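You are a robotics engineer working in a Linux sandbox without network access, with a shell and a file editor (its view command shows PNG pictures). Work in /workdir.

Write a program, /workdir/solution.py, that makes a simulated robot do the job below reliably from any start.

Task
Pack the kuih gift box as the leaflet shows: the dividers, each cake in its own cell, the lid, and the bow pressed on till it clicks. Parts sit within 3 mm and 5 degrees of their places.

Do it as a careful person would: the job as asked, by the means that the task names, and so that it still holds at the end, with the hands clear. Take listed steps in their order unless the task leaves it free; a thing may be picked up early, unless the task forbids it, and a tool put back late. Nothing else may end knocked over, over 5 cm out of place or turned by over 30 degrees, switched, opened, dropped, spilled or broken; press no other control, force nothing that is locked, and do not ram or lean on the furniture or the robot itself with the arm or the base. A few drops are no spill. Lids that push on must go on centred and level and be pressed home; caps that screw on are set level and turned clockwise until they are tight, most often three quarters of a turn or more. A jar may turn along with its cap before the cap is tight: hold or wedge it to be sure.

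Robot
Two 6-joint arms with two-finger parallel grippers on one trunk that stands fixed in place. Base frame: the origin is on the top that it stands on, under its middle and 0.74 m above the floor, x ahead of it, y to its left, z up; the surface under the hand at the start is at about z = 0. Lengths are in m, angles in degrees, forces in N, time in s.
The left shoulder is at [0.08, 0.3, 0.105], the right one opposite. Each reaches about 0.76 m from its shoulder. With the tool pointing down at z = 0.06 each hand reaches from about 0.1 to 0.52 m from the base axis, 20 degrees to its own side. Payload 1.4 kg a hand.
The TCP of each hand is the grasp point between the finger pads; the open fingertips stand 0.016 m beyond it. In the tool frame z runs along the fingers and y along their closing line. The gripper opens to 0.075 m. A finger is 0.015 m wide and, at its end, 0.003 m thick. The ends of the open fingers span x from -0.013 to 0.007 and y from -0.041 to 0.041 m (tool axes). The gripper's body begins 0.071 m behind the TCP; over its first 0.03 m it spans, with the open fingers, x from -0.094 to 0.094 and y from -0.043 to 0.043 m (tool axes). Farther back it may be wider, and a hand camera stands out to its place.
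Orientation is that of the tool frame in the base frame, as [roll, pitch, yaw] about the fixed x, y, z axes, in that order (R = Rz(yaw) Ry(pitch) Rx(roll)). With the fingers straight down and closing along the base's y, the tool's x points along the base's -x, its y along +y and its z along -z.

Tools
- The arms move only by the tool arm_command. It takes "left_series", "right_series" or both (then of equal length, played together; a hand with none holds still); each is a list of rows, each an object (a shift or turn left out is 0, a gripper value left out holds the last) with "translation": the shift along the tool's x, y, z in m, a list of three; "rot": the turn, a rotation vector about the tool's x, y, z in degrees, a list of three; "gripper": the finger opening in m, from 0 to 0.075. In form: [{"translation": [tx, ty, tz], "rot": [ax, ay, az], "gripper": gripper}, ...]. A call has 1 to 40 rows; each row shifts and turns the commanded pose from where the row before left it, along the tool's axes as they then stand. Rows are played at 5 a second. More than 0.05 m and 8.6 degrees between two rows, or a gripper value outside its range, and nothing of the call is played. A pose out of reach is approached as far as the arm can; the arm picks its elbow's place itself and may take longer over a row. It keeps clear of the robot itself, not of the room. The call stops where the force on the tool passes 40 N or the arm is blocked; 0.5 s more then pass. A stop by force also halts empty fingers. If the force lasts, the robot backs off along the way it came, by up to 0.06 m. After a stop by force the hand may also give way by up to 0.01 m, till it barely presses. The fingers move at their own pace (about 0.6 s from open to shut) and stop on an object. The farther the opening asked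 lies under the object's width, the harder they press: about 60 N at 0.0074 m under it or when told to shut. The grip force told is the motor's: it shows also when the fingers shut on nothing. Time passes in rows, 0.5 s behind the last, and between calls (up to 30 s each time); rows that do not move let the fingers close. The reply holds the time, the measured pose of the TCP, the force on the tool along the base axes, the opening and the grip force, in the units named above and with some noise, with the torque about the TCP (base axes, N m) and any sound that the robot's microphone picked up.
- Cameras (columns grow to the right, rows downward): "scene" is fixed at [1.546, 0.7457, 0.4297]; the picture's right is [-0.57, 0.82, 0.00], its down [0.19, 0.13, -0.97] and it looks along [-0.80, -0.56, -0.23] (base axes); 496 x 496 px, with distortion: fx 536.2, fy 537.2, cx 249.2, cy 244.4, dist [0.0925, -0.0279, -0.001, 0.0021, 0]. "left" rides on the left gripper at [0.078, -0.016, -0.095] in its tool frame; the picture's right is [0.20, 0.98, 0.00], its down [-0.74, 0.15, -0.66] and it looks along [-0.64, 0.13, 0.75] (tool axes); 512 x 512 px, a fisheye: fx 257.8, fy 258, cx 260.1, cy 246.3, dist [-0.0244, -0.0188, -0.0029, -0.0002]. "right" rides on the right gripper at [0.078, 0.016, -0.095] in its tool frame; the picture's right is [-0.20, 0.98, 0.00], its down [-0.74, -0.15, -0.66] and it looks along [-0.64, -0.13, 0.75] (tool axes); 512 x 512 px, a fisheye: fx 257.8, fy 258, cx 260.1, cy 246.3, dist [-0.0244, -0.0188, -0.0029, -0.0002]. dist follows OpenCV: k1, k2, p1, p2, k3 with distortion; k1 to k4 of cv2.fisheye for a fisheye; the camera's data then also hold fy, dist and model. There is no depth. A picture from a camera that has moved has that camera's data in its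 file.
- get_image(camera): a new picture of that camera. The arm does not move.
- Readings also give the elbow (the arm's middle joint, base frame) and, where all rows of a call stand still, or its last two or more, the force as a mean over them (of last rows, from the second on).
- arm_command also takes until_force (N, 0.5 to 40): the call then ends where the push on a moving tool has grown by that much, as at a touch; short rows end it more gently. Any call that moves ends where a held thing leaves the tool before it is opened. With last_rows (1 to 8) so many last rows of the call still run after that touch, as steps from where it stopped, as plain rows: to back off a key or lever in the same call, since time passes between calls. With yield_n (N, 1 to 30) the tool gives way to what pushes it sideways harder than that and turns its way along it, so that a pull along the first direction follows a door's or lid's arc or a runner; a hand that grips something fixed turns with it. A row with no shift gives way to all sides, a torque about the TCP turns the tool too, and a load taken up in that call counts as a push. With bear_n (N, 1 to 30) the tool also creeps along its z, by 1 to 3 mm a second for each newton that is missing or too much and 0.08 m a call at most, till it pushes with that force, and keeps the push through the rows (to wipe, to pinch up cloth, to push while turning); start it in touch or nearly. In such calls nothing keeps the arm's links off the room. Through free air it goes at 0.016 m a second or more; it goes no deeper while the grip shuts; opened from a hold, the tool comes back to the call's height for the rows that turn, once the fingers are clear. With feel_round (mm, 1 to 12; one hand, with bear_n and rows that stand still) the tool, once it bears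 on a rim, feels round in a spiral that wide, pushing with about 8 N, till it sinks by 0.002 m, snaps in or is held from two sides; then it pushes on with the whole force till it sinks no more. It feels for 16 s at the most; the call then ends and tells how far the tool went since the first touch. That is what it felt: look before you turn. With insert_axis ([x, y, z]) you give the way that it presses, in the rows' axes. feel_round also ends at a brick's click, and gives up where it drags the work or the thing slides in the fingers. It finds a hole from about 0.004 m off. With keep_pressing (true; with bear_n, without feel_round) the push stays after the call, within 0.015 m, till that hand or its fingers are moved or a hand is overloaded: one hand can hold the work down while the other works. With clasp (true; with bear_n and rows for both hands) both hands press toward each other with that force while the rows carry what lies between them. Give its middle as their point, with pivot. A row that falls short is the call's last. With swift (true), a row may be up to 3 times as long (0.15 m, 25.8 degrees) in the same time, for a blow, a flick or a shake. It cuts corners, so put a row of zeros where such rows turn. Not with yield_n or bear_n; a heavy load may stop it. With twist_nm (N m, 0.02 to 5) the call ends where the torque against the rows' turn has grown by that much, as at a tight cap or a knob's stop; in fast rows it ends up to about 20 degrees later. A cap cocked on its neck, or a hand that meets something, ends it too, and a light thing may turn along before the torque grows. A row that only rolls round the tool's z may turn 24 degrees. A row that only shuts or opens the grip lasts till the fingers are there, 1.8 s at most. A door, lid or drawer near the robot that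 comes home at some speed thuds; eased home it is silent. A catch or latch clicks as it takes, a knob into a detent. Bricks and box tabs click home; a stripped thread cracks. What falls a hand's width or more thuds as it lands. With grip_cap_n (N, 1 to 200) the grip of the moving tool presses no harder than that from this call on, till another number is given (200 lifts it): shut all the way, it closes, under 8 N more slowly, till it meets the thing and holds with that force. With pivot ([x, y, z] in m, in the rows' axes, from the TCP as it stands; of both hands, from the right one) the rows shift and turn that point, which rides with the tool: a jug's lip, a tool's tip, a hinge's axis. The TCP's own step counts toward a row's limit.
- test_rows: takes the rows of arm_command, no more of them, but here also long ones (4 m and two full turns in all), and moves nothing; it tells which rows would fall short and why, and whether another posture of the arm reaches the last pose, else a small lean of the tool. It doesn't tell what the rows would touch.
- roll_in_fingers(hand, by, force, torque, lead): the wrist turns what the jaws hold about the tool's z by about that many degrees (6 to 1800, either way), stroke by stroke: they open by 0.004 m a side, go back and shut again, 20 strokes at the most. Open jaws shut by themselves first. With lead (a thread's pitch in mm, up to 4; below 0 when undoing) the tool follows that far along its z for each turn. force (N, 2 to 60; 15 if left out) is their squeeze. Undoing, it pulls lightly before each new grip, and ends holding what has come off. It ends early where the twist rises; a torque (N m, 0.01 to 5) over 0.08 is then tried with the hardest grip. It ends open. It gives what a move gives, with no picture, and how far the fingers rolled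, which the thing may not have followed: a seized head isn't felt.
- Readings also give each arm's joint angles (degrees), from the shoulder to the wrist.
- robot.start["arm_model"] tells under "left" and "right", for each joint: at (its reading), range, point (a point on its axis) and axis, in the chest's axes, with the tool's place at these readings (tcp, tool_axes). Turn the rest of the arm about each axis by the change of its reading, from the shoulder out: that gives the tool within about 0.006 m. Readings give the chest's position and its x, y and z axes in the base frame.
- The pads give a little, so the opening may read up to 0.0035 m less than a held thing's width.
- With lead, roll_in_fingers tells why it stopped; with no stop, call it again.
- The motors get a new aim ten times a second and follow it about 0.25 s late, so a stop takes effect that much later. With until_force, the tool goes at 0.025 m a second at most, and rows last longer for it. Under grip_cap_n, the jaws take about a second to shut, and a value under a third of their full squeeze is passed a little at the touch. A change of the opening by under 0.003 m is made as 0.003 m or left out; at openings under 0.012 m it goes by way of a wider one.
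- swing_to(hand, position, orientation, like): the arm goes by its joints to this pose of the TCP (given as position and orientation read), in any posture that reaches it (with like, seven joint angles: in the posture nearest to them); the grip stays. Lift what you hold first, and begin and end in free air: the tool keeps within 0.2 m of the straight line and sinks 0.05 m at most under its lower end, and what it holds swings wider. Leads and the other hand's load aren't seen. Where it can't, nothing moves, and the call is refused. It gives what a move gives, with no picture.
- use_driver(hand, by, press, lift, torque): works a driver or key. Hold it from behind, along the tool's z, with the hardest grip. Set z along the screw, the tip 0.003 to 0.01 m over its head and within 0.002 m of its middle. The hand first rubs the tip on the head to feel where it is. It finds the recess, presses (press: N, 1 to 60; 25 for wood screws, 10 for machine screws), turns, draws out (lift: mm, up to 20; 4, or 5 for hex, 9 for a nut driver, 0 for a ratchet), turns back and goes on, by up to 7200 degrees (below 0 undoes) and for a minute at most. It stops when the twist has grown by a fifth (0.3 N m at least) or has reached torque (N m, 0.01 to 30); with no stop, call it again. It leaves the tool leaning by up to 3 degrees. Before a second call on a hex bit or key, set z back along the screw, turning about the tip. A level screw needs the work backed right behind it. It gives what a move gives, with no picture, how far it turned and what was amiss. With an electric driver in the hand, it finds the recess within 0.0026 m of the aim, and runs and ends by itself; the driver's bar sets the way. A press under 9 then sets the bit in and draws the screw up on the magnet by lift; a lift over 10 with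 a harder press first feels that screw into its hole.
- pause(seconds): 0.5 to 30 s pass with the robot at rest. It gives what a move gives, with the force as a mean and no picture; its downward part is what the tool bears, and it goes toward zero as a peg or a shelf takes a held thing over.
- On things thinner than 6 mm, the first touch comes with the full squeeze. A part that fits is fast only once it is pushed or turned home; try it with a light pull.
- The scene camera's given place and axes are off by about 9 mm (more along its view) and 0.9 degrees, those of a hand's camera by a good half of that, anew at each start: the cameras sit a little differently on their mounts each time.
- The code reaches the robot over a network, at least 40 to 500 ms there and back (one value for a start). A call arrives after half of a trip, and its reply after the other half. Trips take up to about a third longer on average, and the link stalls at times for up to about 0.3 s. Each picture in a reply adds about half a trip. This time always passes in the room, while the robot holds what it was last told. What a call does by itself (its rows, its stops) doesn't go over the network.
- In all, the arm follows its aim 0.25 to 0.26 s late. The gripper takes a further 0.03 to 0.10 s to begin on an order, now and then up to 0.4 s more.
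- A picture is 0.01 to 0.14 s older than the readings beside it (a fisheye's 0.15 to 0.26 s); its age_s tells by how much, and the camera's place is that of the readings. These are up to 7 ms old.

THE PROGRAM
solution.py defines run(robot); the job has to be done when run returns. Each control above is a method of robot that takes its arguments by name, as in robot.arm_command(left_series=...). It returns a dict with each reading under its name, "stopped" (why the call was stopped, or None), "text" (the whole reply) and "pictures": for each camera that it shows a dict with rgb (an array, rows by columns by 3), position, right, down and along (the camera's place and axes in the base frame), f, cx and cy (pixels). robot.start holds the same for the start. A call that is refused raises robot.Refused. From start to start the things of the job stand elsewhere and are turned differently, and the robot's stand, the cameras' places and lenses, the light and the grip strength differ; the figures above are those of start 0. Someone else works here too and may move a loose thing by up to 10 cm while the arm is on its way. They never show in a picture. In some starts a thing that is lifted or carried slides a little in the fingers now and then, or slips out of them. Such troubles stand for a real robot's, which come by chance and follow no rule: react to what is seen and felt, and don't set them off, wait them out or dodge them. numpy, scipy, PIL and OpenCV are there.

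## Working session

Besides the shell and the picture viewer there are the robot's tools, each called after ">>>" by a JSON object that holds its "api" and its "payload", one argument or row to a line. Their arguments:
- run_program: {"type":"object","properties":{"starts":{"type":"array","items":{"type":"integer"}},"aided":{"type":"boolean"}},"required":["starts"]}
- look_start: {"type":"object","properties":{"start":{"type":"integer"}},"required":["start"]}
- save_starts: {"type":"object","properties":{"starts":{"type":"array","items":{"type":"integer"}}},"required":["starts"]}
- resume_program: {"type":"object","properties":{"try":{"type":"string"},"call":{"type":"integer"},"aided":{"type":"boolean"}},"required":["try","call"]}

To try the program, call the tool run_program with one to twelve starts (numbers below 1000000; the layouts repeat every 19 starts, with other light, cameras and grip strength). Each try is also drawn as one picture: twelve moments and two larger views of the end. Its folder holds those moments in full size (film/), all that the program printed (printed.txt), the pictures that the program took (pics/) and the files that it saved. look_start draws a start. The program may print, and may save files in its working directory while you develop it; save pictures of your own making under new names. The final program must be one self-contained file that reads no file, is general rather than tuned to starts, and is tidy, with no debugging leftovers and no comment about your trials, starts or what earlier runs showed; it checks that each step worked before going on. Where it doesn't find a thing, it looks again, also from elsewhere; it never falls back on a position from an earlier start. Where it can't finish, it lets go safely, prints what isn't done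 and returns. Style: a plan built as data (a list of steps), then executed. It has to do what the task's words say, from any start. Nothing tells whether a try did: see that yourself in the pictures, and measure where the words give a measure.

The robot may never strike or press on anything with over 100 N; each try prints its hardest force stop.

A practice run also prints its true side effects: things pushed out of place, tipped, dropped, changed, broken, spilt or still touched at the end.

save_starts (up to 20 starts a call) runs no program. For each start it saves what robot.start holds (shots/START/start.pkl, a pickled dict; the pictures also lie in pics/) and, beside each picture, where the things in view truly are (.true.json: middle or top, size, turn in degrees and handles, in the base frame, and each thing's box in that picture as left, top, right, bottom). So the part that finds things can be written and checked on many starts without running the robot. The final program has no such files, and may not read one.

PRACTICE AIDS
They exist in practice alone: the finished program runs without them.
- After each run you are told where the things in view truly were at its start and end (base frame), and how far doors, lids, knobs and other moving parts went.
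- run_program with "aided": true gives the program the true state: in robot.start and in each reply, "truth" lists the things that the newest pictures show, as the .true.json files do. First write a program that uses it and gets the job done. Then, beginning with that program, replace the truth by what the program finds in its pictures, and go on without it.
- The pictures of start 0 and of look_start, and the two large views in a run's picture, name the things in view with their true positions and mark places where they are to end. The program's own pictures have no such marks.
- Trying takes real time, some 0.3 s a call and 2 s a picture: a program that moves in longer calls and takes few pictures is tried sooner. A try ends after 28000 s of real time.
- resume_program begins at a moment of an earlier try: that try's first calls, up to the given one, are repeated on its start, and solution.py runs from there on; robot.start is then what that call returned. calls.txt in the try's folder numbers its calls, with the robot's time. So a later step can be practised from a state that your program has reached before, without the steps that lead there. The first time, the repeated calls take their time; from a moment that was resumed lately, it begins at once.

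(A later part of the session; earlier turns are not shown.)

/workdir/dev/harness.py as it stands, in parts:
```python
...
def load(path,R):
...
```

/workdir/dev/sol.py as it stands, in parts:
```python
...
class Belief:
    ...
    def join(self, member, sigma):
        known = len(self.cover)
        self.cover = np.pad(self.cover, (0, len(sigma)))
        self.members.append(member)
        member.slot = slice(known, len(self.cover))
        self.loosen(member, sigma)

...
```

View /workdir/dev/v.png

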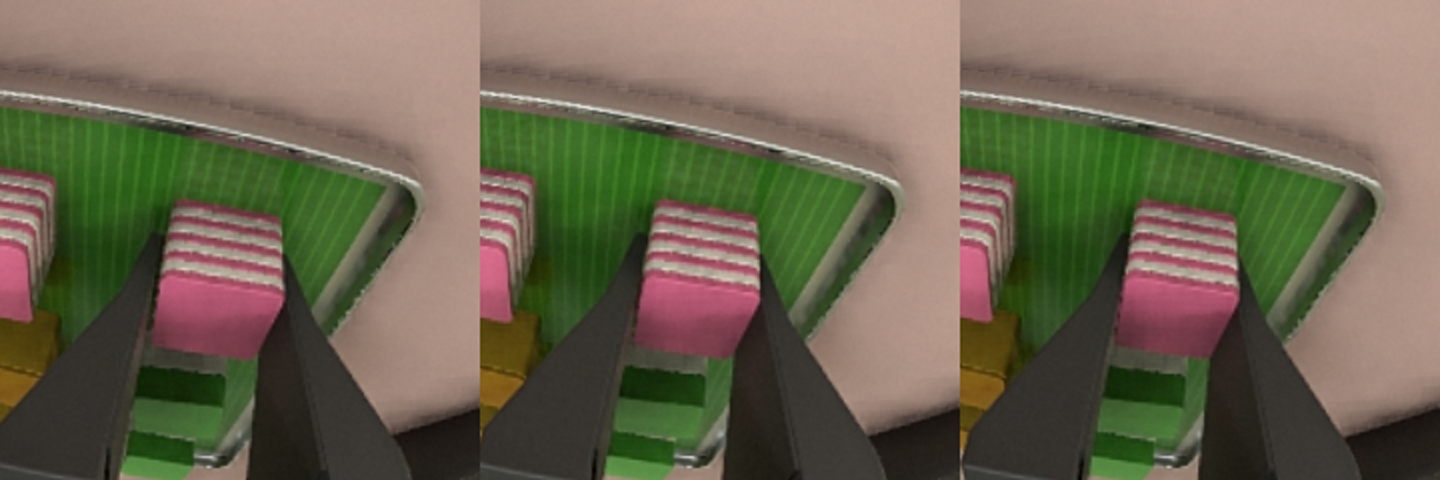

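```bash
cd /workdir/dev && python3 - <<'E'
import pickle,numpy as np,cv2
rows=pickle.load(open('../runs/043_start0/rows.pkl','rb'))
def pos(im,ref):
    out=[]
    for x0,x1 in((150,222),(268,350)):
        a=np.minimum(im[275:325,x0-20:x1+20].astype(np.float32),75);b=np.minimum(ref[275:325,x0:x1].astype(np.float32),75)
        m=cv2.dilate(((b.max(-1)<62)&(np.ptp(b,axis=-1)<14)).astype(np.uint8),np.ones((1,5)))>0
        e=np.array([(abs(a[:,s:s+x1-x0]-b).sum(-1)[m]).mean() for s in range(41)]);k=e[1:-1].argmin()+1
        out.append(k-20+(e[k-1]-e[k+1])/(2*(max(e[k-1],e[k+1])-e[k])))
    return out[1]-out[0]
for i,a,b,p,age in rows:
    print(i,'%.1f/%.1f |'%(a[1]*1e3,a[2]),' '.join('%.1f'%(b[1]*1e3+pos(im,p[-1])/2.5) for im in p),'| %.1f/%.1f dt %.2f'%(b[1]*1e3,b[2],(b[0]-a[0]-.8)/10))
E
```

```text
0 31.0/1.3 | 31.0 30.7 30.5 29.9 28.5 28.3 28.2 28.3 28.1 28.2 | 28.2/2.4 dt 0.10
0 30.7/3.0 | 32.9 30.9 30.6 30.3 28.8 28.3 28.3 28.3 28.2 28.2 | 28.2/2.6 dt 0.10
0 31.4/1.4 | 31.5 31.1 30.9 30.0 29.0 28.5 28.5 28.5 28.6 28.5 | 28.5/2.5 dt 0.10
0 37.8/0.1 | 39.3 36.8 36.8 34.1 34.1 31.6 31.6 30.4 29.2 29.1 | 29.1/1.8 dt 0.10
0 32.0/0.1 | 32.2 32.0 31.6 30.1 29.6 29.5 29.5 29.4 29.4 29.4 | 29.4/1.3 dt 0.10
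0 32.3/0.2 | 31.9 32.1 30.7 29.6 29.5 29.4 29.4 29.3 29.4 29.4 | 29.4/1.1 dt 0.10
2 28.2/3.5 | 30.5 28.7 28.2 28.2 28.2 28.2 28.2 28.2 28.2 28.2 | 28.2/2.0 dt 0.10
2 36.2/0.1 | 37.8 35.3 35.2 32.5 32.4 30.8 30.1 29.9 28.2 27.8 | 27.8/2.8 dt 0.10
2 31.0/1.4 | 31.4 31.1 30.9 29.8 28.8 28.5 28.5 28.5 28.5 28.5 | 28.5/1.8 dt 0.09
2 37.4/0.1 | 39.0 36.3 36.3 33.7 33.7 31.3 31.2 31.1 29.7 28.8 | 28.8/1.9 dt 0.10
2 30.7/8.6 | 31.6 31.0 29.5 29.1 29.1 29.1 29.1 29.1 29.1 29.1 | 29.1/1.7 dt 0.09
2 32.3/0.9 | 32.6 32.6 30.9 30.2 30.1 28.7 28.0 27.8 27.8 27.8 | 27.8/2.6 dt 0.10
4 30.4/2.8 | 31.3 29.3 28.9 27.8 27.0 27.0 27.1 26.8 27.1 28.2 | 28.2/3.1 dt 0.11
4 31.4/1.1 | 31.8 29.9 30.8 30.6 29.0 28.5 28.5 28.5 28.5 28.5 | 28.5/1.8 dt 0.10
4 31.7/1.9 | 34.1 31.6 31.5 30.2 29.3 29.1 29.1 29.1 29.1 29.1 | 29.1/1.8 dt 0.10
4 31.4/1.5 | 31.2 31.1 30.9 30.6 28.9 28.5 28.5 28.5 28.5 28.5 | 28.5/1.8 dt 0.09
4 31.7/0.7 | 31.6 30.1 30.2 29.1 29.1 29.1 29.2 29.2 29.1 29.1 | 29.1/2.0 dt 0.10
4 30.4/6.9 | 31.9 30.8 29.6 29.4 29.5 29.5 29.4 29.4 29.4 29.4 | 29.4/1.1 dt 0.10
5 29.4/2.1 | 30.1 29.8 29.7 29.8 29.8 29.8 29.7 29.7 29.8 29.8 | 29.8/2.3 dt 0.13
5 31.0/2.2 | 33.2 31.1 30.7 30.8 29.2 28.4 28.4 28.4 28.5 28.5 | 28.5/2.7 dt 0.10
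5 31.7/2.0 | 28.6 27.1 27.1 27.1 27.2 27.2 27.2 27.2 27.2 27.2 | 27.2/3.2 dt 0.13
5 32.0/7.6 | 31.9 31.9 30.4 29.5 29.4 29.4 29.5 29.4 29.4 29.4 | 29.4/2.9 dt 0.10
5 32.0/1.1 | 31.6 31.6 31.0 29.4 29.2 29.2 29.1 29.2 29.1 29.1 | 29.1/2.3 dt 0.10
5 38.4/0.0 | 40.5 37.8 37.8 35.0 35.0 32.3 32.4 30.6 29.9 29.8 | 29.8/2.0 dt 0.10
7 29.8/2.0 | 31.4 30.2 30.0 30.0 30.0 30.1 30.1 30.0 30.0 30.1 | 30.1/2.5 dt 0.10
7 31.4/1.5 | 31.0 31.0 30.8 30.9 30.9 30.5 28.9 30.0 30.0 30.1 | 30.1/2.1 dt 0.11
7 33.9/0.0 | 36.0 33.3 33.3 30.9 30.6 30.6 29.1 28.3 28.2 28.2 | 28.2/2.5 dt 0.10
7 31.4/1.2 | 31.4 31.4 31.2 30.7 29.1 28.9 28.8 28.8 28.9 28.8 | 28.8/2.4 dt 0.10
7 32.0/1.0 | 34.2 31.6 31.6 30.0 29.2 29.1 29.1 29.1 29.1 29.1 | 29.1/1.6 dt 0.10
7 32.0/0.0 | 31.9 32.0 31.4 29.8 29.7 29.7 29.7 29.6 29.7 29.8 | 29.8/3.0 dt 0.10
```

```bash
cd /workdir/dev; ls; wc -l src/*.py; cat src/f_arm.py
```

```text
__pycache__
arm0.py
arm1.py
arm2.py
base.py
box1.pkl
box1.py
box2.pkl
box2.py
build.py
col1.py
data.py
dbg.py
det1.py
ed.py
ev1.py
fing1.py
fing2.py
fing3.py
fing4.py
fr1.py
fr2.py
geo.py
geo2.py
harness.py
jl.py
jl2.py
k2.py
kin.py
lay.png
lay3.py
layouts.py
layouts2.py
leaf1.py
lg.sh
m0.png
m12.png
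m18.png
m6.png
models.py
mont.py
o21.pkl
o26.pkl
off.py
plot.py
px.pkl
rec.py
rect.py
res.sh
rl.py
rp.py
sim.py
sol.py
src
stiff.py
sur1.py
t.py
tint1.py
v.png
vis.py
world.pkl
x1.py
x2.py
x3.py
x4.py
xf.py
xg.py
xh.py
xr.py
z.png
  195 src/a_geometry.py
  175 src/b_things.py
  278 src/c_seeing.py
  159 src/d_belief.py
   96 src/e_eye.py
  138 src/f_arm.py
  188 src/g_world.py
  153 src/h_moves.py
  229 src/i_ways.py
  291 src/j_work.py
   44 src/k_plan.py
 1946 total
# ---------------------------------------------------------------- moving

class Setback(Exception):
    """A move or a check did not go as meant; the things in doubt are looked for and the step is tried afresh."""

    def __init__(self, what, *doubted):
        super().__init__(what)
        self.doubted = doubted


FRICTION = np.array([.14, .35, .13, .2, .22, .17]) * DEG     # how far each joint trails its command
STIFFNESS = 550                                              # of the arm in touch (N a metre)


class Arm(Eye):
    """One arm. Poses are true ones in the base frame, except aim: the commanded pose, as the robot reads it."""

    def __init__(self, robot, belief, side):
        super().__init__(belief, side, robot.start)
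        self.robot, self.aim, self.lead = robot, self.told(robot.start), np.zeros(6)
        self.held, self.reply, self.clicks, self.shunned = None, robot.start, 0, []
        self.camera_y = round(self.camera.local[1, 3] / MM)

    @property
    def q(self):
        return self.flange.q

    @property
    def pose(self):
        return self.tool.pose

    @property
    def force(self):
        return np.array(self.reply.get(self.side + '_mean force', self.reply[self.side + '_ft_force']))

    @property
    def squeeze(self):
        return self.reply[self.side + '_grip_force']

    def joints_for(self, poses):
        return self.flange.joints_for(poses)

    def strain(self, q):
        """How awkward each posture is: 0 at best, infinite where a joint is at its end or the reach runs out."""
        room = np.minimum(q - self.chain.low, self.chain.high - q) / DEG
        room[..., 2] = np.minimum(room[..., 2], (q[..., 2] / DEG - 10) / 2)
        dislike = sum(6 * np.exp(-(norm(q - shunned) / .25) ** 2) for shunned in self.shunned)
        return np.where(room.min(-1) > 1, (4 / (np.maximum(room, 1) + 3)).sum(-1) - .4 + dislike, np.inf)

    def balls(self, q, opening=None):
        """Balls that fill the hand and the arm's links in each posture."""
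        opening = self.opening if opening is None else opening
        hand = carry(self.flange.pose_at(q), hand_balls(round(opening / MM), self.camera_y))
        parts = np.array([0, .4, .7, 1, 1.2, 1.45, 1.7, 2, 2.5])
        links = np.maximum(1 - abs(parts[:, None] - np.arange(4)), 0) @ self.chain.links(q)
        radii = np.broadcast_to(np.array([50, 40, 40, 55, 65, 55, 45, 42, 42])[:, None] * MM, links.shape[:-1] + (1,))
        return np.concatenate([hand, np.concatenate([links, radii], -1)], -2)

    def send(self, poses, grip=None, **options):
        """Commands these poses, one a row; tells why the robot stopped short, if it did."""
        steps = untwist(inv(np.r_[[self.aim], poses[:-1]]) @ poses)
        rows = [dict(translation=step[:3].tolist(), rot=(step[3:] / DEG).tolist()) for step in steps]
        if grip is not None:
            rows[0]['gripper'] = float(np.clip(grip, 0, .075))
        for first in range(0, len(rows), 40):
            self.reply = self.robot.arm_command(**{self.side + '_series': rows[first:first + 40]}, **options)
            self.aim = poses[min(first + 40, len(rows)) - 1]
            self.moved(self.chain.joints(self.told(self.reply)))
            self.opening = self.reply[self.side + '_width']
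            self.clicks += any(sound in str(self.reply.get('heard')) for sound in ('snap', 'click'))
            balked = 'out of reach' in self.reply['text']
            if balked:
                self.shunned.append(self.chain.joints(poses[-1]))
            if self.reply['stopped'] or balked:
                self.aim, self.lead = self.told(self.reply), np.zeros(6)
                return self.reply['stopped'] or 'out of reach'

    def follow(self, path, stride, free=False, **options):
        """Moves through these postures by at most stride a row, leading each joint by its friction."""
        path = np.r_[[self.q], path]
        fine = np.concatenate([np.linspace(a, b, 12)[1:] for a, b in zip(path, path[1:])])
        start, leads = self.chain.joints(self.aim), [self.lead]
        for change in np.diff(fine, axis=0, prepend=path[:1]):
            leads.append(np.clip(leads[-1] + 3 * change, -FRICTION, FRICTION))
        fine = np.r_[[start], fine + leads[1:] + np.linspace(1, 0, len(fine))[:, None] * (start - self.q - self.lead)]
        poses = self.chain.tool(fine)
        steps = untwist(inv(poses[:-1]) @ poses[1:])
        way = np.r_[0, np.cumsum(np.maximum(norm(steps[:, :3]) / stride,
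                                            norm(steps[:, 3:]) / min(stride * 5, 7.5 * DEG)) + 1e-9)]
        marks = np.linspace(0, way[-1], int(way[-1]) + 2)[1:]
        if way[-1] > 2:
            marks = np.r_[marks[0] / 3, marks[:-1], marks[-1] - marks[0] / 3, marks[-1]]
        rows = np.stack([np.interp(marks, way, joint) for joint in fine.T], -1)
        rows = np.r_[rows, rows[-1:].repeat(2 * free, 0)]
        self.lead = leads[-1]
        stopped = self.send(self.chain.tool(rows), **options)
        if free and not stopped:
            self.aim = self.chain.tool(rows[-1] + .3 * (self.q + self.lead - rows[-1]))
        return stopped

    def line(self, *goals, stride=.01, **options):
        """Moves the tool straight to each of these poses in turn."""
        poses = [between(a, b, np.linspace(0, 1, 9)[1:]) for a, b in zip([self.pose, *goals], goals)]
        path = self.joints_for(np.concatenate(poses) @ inv(self.tool.local))
        if (path[:, 2] < 2 * DEG).any() or (path < self.chain.low).any() or (path > self.chain.high).any():
            raise Setback('the way is out of reach')
        return self.follow(path, stride, **options)

    def miss(self, goal, lever=.04):
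        """How far the tool is from a pose; height counts half, a turn as it shows at the end of the lever."""
        return np.hypot(norm((goal - self.pose)[:3, 3] * [1, 1, .5]), lever * apart(goal, self.pose)[1])

    def settle(self, goal, within=.8 * MM, lever=.04):
        """Brings the tool to rest closely at a pose in free air."""
        for _ in range(5):
            if self.miss(goal, lever) < within:
                return
            if self.line(goal, free=True) or (self.pose - goal)[2, 3] > 5 * MM and self.force[2] > 10:
                raise Setback('the hand met something')

    def press(self, force):
        """Leans straight down, harder and harder, till the tool bears this force or something clicks."""
        clicks = self.clicks
        for _ in range(16):
            depth = np.clip((force + 2 - self.force[2]) / STIFFNESS, 3 * MM, 8 * MM)
            if self.send((shift(z=-depth) @ self.aim)[None].repeat(3, 0)) or self.clicks > clicks or self.force[2] > force:
                break
        self.send(between(self.aim, shift(z=-2 * MM) @ self.told(self.reply), [.25, .5, .75, 1]))
        return self.clicks > clicks

    def grip(self, opening, force=200):
        """Moves the fingers till they rest, pressing with no more than this force; tells their opening."""
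        for _ in range(5):
            before = self.opening
            self.send(self.aim[None].repeat(2, 0), grip=opening, grip_cap_n=force)
            if min(abs(self.opening - before), abs(self.opening - opening) / 4) < .4 * MM or self.squeeze > 35:
                break
        return self.opening
```

```bash
cd /workdir/dev; cat src/j_work.py src/k_plan.py
```

```text
# ---------------------------------------------------------------- the work

TRIES = 7
SET_DOWN = spread(1.5, 1.5, 1.5, 1, 1, 2)       # how far a thing may move as the fingers shut on it or let it go
ON_TABLE = spread(2, 2, .3, .1, .1, 1.5)


class Packer(Planner):
    """Does the steps of the plan, and checks each."""

    def confirm(self, arm, *things):
        """Makes sure by a picture that these things are there, and about where they were thought to be."""
        expected = [thing.pose for thing in things]
        self.look(arm, *things)
        for thing, pose in zip(things, expected):
            if thing.missed or thing.seen < self.looks - 1:
                raise Setback(f'the {thing.kind} is not seen', thing)
            if thing.parent is not arm.tool and self.astray(thing, pose, .012, 10 * DEG):
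                raise Setback(f'the {thing.kind} is not where it was')

    @staticmethod
    def astray(thing, pose, *limits):
        """Whether a thing is farther from a pose than a distance or an angle, in all turns of its symmetry."""
        turns = len(HOLDS[thing.kind].turns)
        spin = yaw_of(inv(pose) @ thing.pose)
        return (apart(pose @ about(2, spin - wrap(spin, 2 * np.pi / turns) * (turns < 8)), thing.pose) > limits).any()

    def shift_tool(self, arm, *goals, stride=.01):
        if arm.line(*goals, stride=stride):
            raise Setback('the hand was stopped')

    def lower(self, arm, *goals, within=6 * MM, stride=.004):
        """Lowers a held part slowly, and makes sure that it has not come to rest on something."""
        self.shift_tool(arm, *goals, stride=stride)
        if (arm.pose - goals[-1])[2, 3] > within:
            raise Setback(f'the {arm.held.kind} is caught on its way down')

    def back_off(self, arm):
        """Lifts the tool clear: straight up, or backward too where the reach runs out."""
        upward = raised(arm.pose, .05)
        if arm.strain(arm.joints_for(upward)) < .6:
            self.shift_tool(arm, upward)
        else:
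            self.shift_tool(arm, *[raised(arm.pose, *lift) for lift in PICK_LIFTS[1:]], stride=.008)

    @staticmethod
    def grips(arm, hold):
        """Shuts the fingers; tells whether they have a thing of the right width between them."""
        width = arm.grip(hold.shut, hold.force)
        return .35 * hold.width < width < hold.width + 4 * MM and arm.squeeze > .8

    def seize(self, arm, thing, grasp):
        """Brings the open fingers round a thing, looking on the way, and shuts them."""
        hold, gape = HOLDS[thing.kind], self.gape(thing)
        self.go(self.use(arm), arm.joints_for(raised(thing.pose @ grasp, *PICK_LIFTS[-1])), grip=gape)
        self.confirm(arm, thing)
        self.shift_tool(arm, raised(thing.pose @ grasp, *PICK_LIFTS[1]))
        self.confirm(arm, thing)
        arm.settle(thing.pose @ grasp, MM * (1 + arm.strain(arm.q)))
        if not self.grips(arm, hold):
            arm.grip(gape)
            raise Setback(f'the grip on the {thing.kind} is amiss', thing)
        arm.held, thing.home = thing, arm.pose
        squared = untwist(inv(arm.pose) @ thing.pose @ grasp) * [1, 0, 1, 0, 1, 0]
        thing.put(arm.tool, arm.pose @ twist(squared) @ inv(grasp), np.zeros(6))
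        self.belief.loosen(thing, .6 * thing.play())

    def release(self, arm, parent, spare=8 * MM):
        thing, arm.held = arm.held, None
        thing.put(parent, thing.pose, SET_DOWN)
        arm.grip(HOLDS[thing.kind].width + spare)

    def lay_flat(self, thing, doubt, parent=None):
        pose = thing.pose
        thing.put(parent, flat(*pose[:2, 3], yaw_of(pose), self.level(thing.kind, pose)), doubt)

    def stage(self, steps):
        """Slides the box by its wall to where these steps are in good reach."""
        stand = self.stand(steps)
        if stand:
            path, arm, grasp, relabel = stand
            if (apart(path[0], path[-1]) > (.02, 2 * DEG)).any():
                self.seize(arm, self.box, grasp)
                self.shift_tool(arm, *raised(path[1:] @ grasp, 1.5 * MM), path[-1] @ grasp, stride=.012)
                self.release(arm, None, 14 * MM)
                self.lay_flat(self.box, ON_TABLE)
                self.back_off(arm)
                self.confirm(arm, self.box)
            self.box.relabel(relabel)

    def draw_lid(self):
        """Draws the lid nearer with the shut fingertips bearing lightly on its top."""
        haul = self.haul()
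        if haul is None:
            raise Setback('the lid is out of reach', self.lid)
        arm, poses, path = haul
        self.go(self.use(arm), arm.joints_for(raised(poses[0], *PICK_LIFTS[-1])), grip=0)
        self.confirm(arm, self.lid)
        self.shift_tool(arm, raised(poses[0], *PICK_LIFTS[1]), raised(poses[0], -6 * MM))
        self.lid.put(None, path[-1], ROUGH)
        self.shift_tool(arm, *raised(poses[1:], -9 * MM), stride=.008)
        self.back_off(arm)
        self.inspect(self.lid)

    def bearing(self, way, offset):
        """The tool pose that has the held part at its place, but for an offset in the place's axes."""
        return self.seat(way.thing, way.place) @ offset @ inv(way.thing.local)

    def seat(self, thing, place):
        """A place in the base frame; the bow's goes by the lid as it truly sits."""
        pose = self.box.pose @ place
        return frame(apply(self.lid.pose, [(0, 0, STUD_FOOT)])[0], pose[:3, :3]) if thing is self.bow else pose

    def set_cake(self, way):
        arm = way.arm
        self.shift_tool(arm, self.bearing(way, shift(z=.04)))
        self.confirm(arm, way.thing, self.box)
        self.lower(arm, self.bearing(way, shift(z=.038)), self.bearing(way, shift(z=.005)), stride=.008)
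        arm.settle(self.bearing(way, shift(z=.003)), .7 * MM)
        arm.line(self.bearing(way, shift(z=-MM)))
        self.release(arm, self.box)
        self.lay_flat(way.thing, ON_TABLE, self.box)

    def slot_divider(self, way):
        """Dips the far end in behind the rim, leads it to the far wall and lowers the near end after it."""
        arm, ahead = way.arm, -np.sign(way.grasp[0, 0])

        def pose(height, along, dip):
            far_end = shift(ahead * LENGTH / 2)
            return self.bearing(way, shift(ahead * along, 0, height - FLOOR) @ far_end @ about(1, ahead * dip * DEG) @ inv(far_end))

        self.shift_tool(arm, pose(.05, -.009, 2), pose(.036, -.009, 4.5))
        for height in (.033, .032):
            self.confirm(arm, way.thing, self.box)
            arm.settle(pose(height, -.009, 4.5), MM, .12)
        heights = FLOOR + np.arange(0, .011, MM)
        q = arm.joints_for(np.array([pose(height, 0, 0) for height in heights]))
        low = heights[np.argmax(np.r_[self.room(arm, q, .011)[:-1] > MM, True])]
        self.shift_tool(arm, pose(.032, .002, 4.5), stride=.004)
        self.lower(arm, pose(.031, .003, 0), pose(.02, .003, 0))
        self.lower(arm, pose(low - 2 * MM, .002, 0), within=7 * MM)
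        self.release(arm, self.box)
        way.thing.put(self.box, self.box.pose @ way.place, IN_SLOTS)

    def press_on(self, way):
        """Lowers the lid or the bow onto its seat, centred and level; the lid is pressed home as it is held."""
        arm, under = way.arm, self.lid if way.thing is self.bow else self.box
        self.shift_tool(arm, self.bearing(way, shift(z=.024)))
        for height in (.019, .018):
            self.confirm(arm, way.thing, under)
            arm.settle(self.bearing(way, shift(z=height)), .7 * MM, way.thing.shape.radius)
        self.shift_tool(arm, self.bearing(way, shift(z=.004)), stride=.004)
        self.clicked = arm.press(15 if way.thing is self.lid else 2) and way.thing is self.bow
        self.release(arm, self.box, 12 * MM)

    def click_bow(self):
        """Presses on the bow's top with the shut fingertips till it clicks."""
        top = lambda: apply(self.bow.pose, [(0, 0, self.bow.shape.high[2])])[0]
        arm, pose = self.poke(top())
        self.go(self.use(arm), arm.joints_for(raised(pose, .03)))
        arm.grip(0, 20)
        self.confirm(arm, self.bow, self.lid)
        pose = frame(top() - (pose @ [.003, 0, .0145, 0])[:3], pose[:3, :3])
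        arm.settle(raised(pose, .005))
        self.shift_tool(arm, pose)
        self.clicked = arm.press(37)
        self.back_off(arm)
        self.look(arm, self.bow, self.lid)

    def sits(self, step, within=2.2 * MM):
        """Whether the step's part is seen at its place; before saying no, looks again from elsewhere."""
        thing = self.packed.get(step)
        if thing is None or thing.parent is not self.box:
            return False
        for again in (False, True):
            if again or thing.seen != self.looks or step.family == 'divider':
                self.inspect(thing)
            if step.family == 'divider':
                ends = apply(inv(self.box.pose @ step.place) @ thing.pose, brick((-.085, .085), [0], [HEIGHT]))
                if (abs(ends[:, 1:] - [0, HEIGHT]) < 3.5 * MM).all():
                    thing.put(self.box, self.box.pose @ step.place, SNUG)
                    return True
            elif not self.astray(thing, self.seat(thing, step.place), within, 3.5 * DEG):
                return True
        return False

    def choose(self, step, ahead):
        """A way to do a step; the lid or the box is first brought within reach where that is needed."""
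        way = self.way(step)
        if step.kind == 'lid' and self.lid.parent is None and not (way and way.cost < 1.5):
            self.draw_lid()
            way = self.way(step)
        if way is None:
            self.stage([step] + [later for later in ahead if later.family == step.family])
            way = self.way(step)
        if way is None:
            raise Setback(f'there is no way to take the {step.kind} to its place', *self.spares(step))
        return way

    def bring(self, step, way):
        """Takes a part and brings it to its place."""
        arm, thing = way.arm, way.thing
        if arm.held is None:
            self.seize(arm, thing, way.grasp)
            self.packed[step] = thing
            self.back_off(arm)
            self.confirm(arm, thing)
        self.go(self.use(arm), arm.joints_for(self.bearing(way, shift(z=PUT_LIFTS[-1][0]))))
        self.confirm(arm, thing, self.lid if thing is self.bow else self.box)
        dict(divider=self.slot_divider, cake=self.set_cake, lid=self.press_on, bow=self.press_on)[step.family](way)
        self.back_off(arm)
        self.look(arm, thing, *[self.box] * (not self.covered(self.box)))

    def pack(self, step, ahead):
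        """Does a step, unless it is done, and checks it."""
        within = dict(lid=3.5, bow=3.5).get(step.kind, 2.2) * MM
        if not self.sits(step, within):
            self.bring(step, self.choose(step, ahead))
            if not self.sits(step, within):
                raise Setback(f'the {step.kind} does not sit right')
        if step.kind == 'bow' and not self.clicked:
            self.click_bow()
            if not (self.clicked and self.sits(step, within)):
                raise Setback('the bow has not clicked home')

    def recover(self, doubted):
        """Gets the hands clear after a setback, and looks for what is in doubt."""
        for arm in self.arms:
            thing = arm.held
            if thing is self.box:
                self.release(arm, None, 14 * MM)
                self.lay_flat(thing, ON_TABLE)
            elif thing and not self.grips(arm, HOLDS[thing.kind]):
                arm.held, doubted = None, {thing, *doubted}
                self.lay_flat(thing, ROUGH)
            if arm.pose[2, 3] < .07:
                self.back_off(arm)
        for thing in doubted:
            arm = self.holder(thing)
            if arm:
                self.park(arm)
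                if self.look(arm, thing):
                    continue
                self.put_back(arm)
            self.inspect(thing)

    def put_back(self, arm):
        """Returns a held part to where it was taken from."""
        thing = arm.held
        self.go(self.use(arm), arm.joints_for(raised(thing.home, *PICK_LIFTS[-1])))
        self.shift_tool(arm, *[raised(thing.home, *lift) for lift in PICK_LIFTS[1::-1]], stride=.004)
        self.release(arm, None)
        self.lay_flat(thing, 3 * ON_TABLE)
        self.back_off(arm)

    def persist(self, job, *details):
        """Does a job, and takes it up afresh after a setback."""
        doubted = None
        for self.setbacks in range(TRIES):
            try:
                if doubted is not None:
                    self.recover(doubted)
                return job(*details)
            except (Setback, self.robot.Refused) as setback:
                print('Setback:', setback)
                doubted = getattr(setback, 'doubted', ())
        raise Setback('too many setbacks')

    def do(self, plan, k):
        step, ahead = plan[k], plan[k + 1:]
        if step.family in ('divider', 'cake') and step.family != plan[k - 1].family:
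            self.persist(self.stage, [step] + [later for later in ahead if later.family == step.family])
        for earlier in plan[:k] * (step.kind == 'lid'):
            if earlier.family == 'cake':
                self.persist(self.pack, earlier, [])
        self.persist(self.pack, step, ahead)

    def let_go(self):
        """Puts back what a hand still holds, and tucks both arms in."""
        for arm in self.arms:
            try:
                self.persist(self.withdraw, arm)
            except Setback:
                print(f'The {arm.side} arm could not be tucked in.')

    def withdraw(self, arm):
        if arm.held:
            self.put_back(arm)
        if arm.pose[2, 3] < .07:
            self.back_off(arm)
        self.park(arm)
# ---------------------------------------------------------------- the plan

@dataclass(eq=False)
class Step:
    """One part of the leaflet: its picture's number, the kind of part and its place in the box's axes."""
    picture: int
    kind: str
    place: np.ndarray

    @property
    def family(self):
        return self.kind.split()[-1]


def in_cell(picture, tint, column, row):
    return Step(picture, tint + ' cake', shift(column * PITCH, row * PITCH, FLOOR))


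PLAN = [
    Step(2, 'yellow divider', flat(0, PITCH / 2, 0, FLOOR)),
    Step(2, 'yellow divider', flat(0, -PITCH / 2, 0, FLOOR)),
    Step(3, 'white divider', flat(PITCH / 2, 0, np.pi / 2, FLOOR)),
    Step(3, 'white divider', flat(-PITCH / 2, 0, np.pi / 2, FLOOR)),
    in_cell(4, 'yellow', 1, 1), in_cell(4, 'pink', 0, 1), in_cell(4, 'blue', -1, 1),
    in_cell(5, 'red', 0, 0), in_cell(5, 'green', 1, 0), in_cell(5, 'green', -1, 0),
    in_cell(6, 'blue', 1, -1), in_cell(6, 'pink', 0, -1), in_cell(6, 'yellow', -1, -1),
    Step(7, 'lid', shift(z=LID_SEAT)),
    Step(8, 'bow', shift(z=LID_SEAT + STUD_FOOT)),
]


def run(robot):
    packer, left = Packer(robot), list(PLAN)
    try:
        packer.rise()
        packer.persist(packer.survey)
        for k in range(len(PLAN)):
            packer.do(PLAN, k)
            left.pop(0)
    except Setback as setback:
        print(f'Gave up: {setback}. Not done:', ', '.join(f'{step.kind} (picture {step.picture})' for step in left))
    packer.let_go()
    if not left:
        print('The box is packed.')
```

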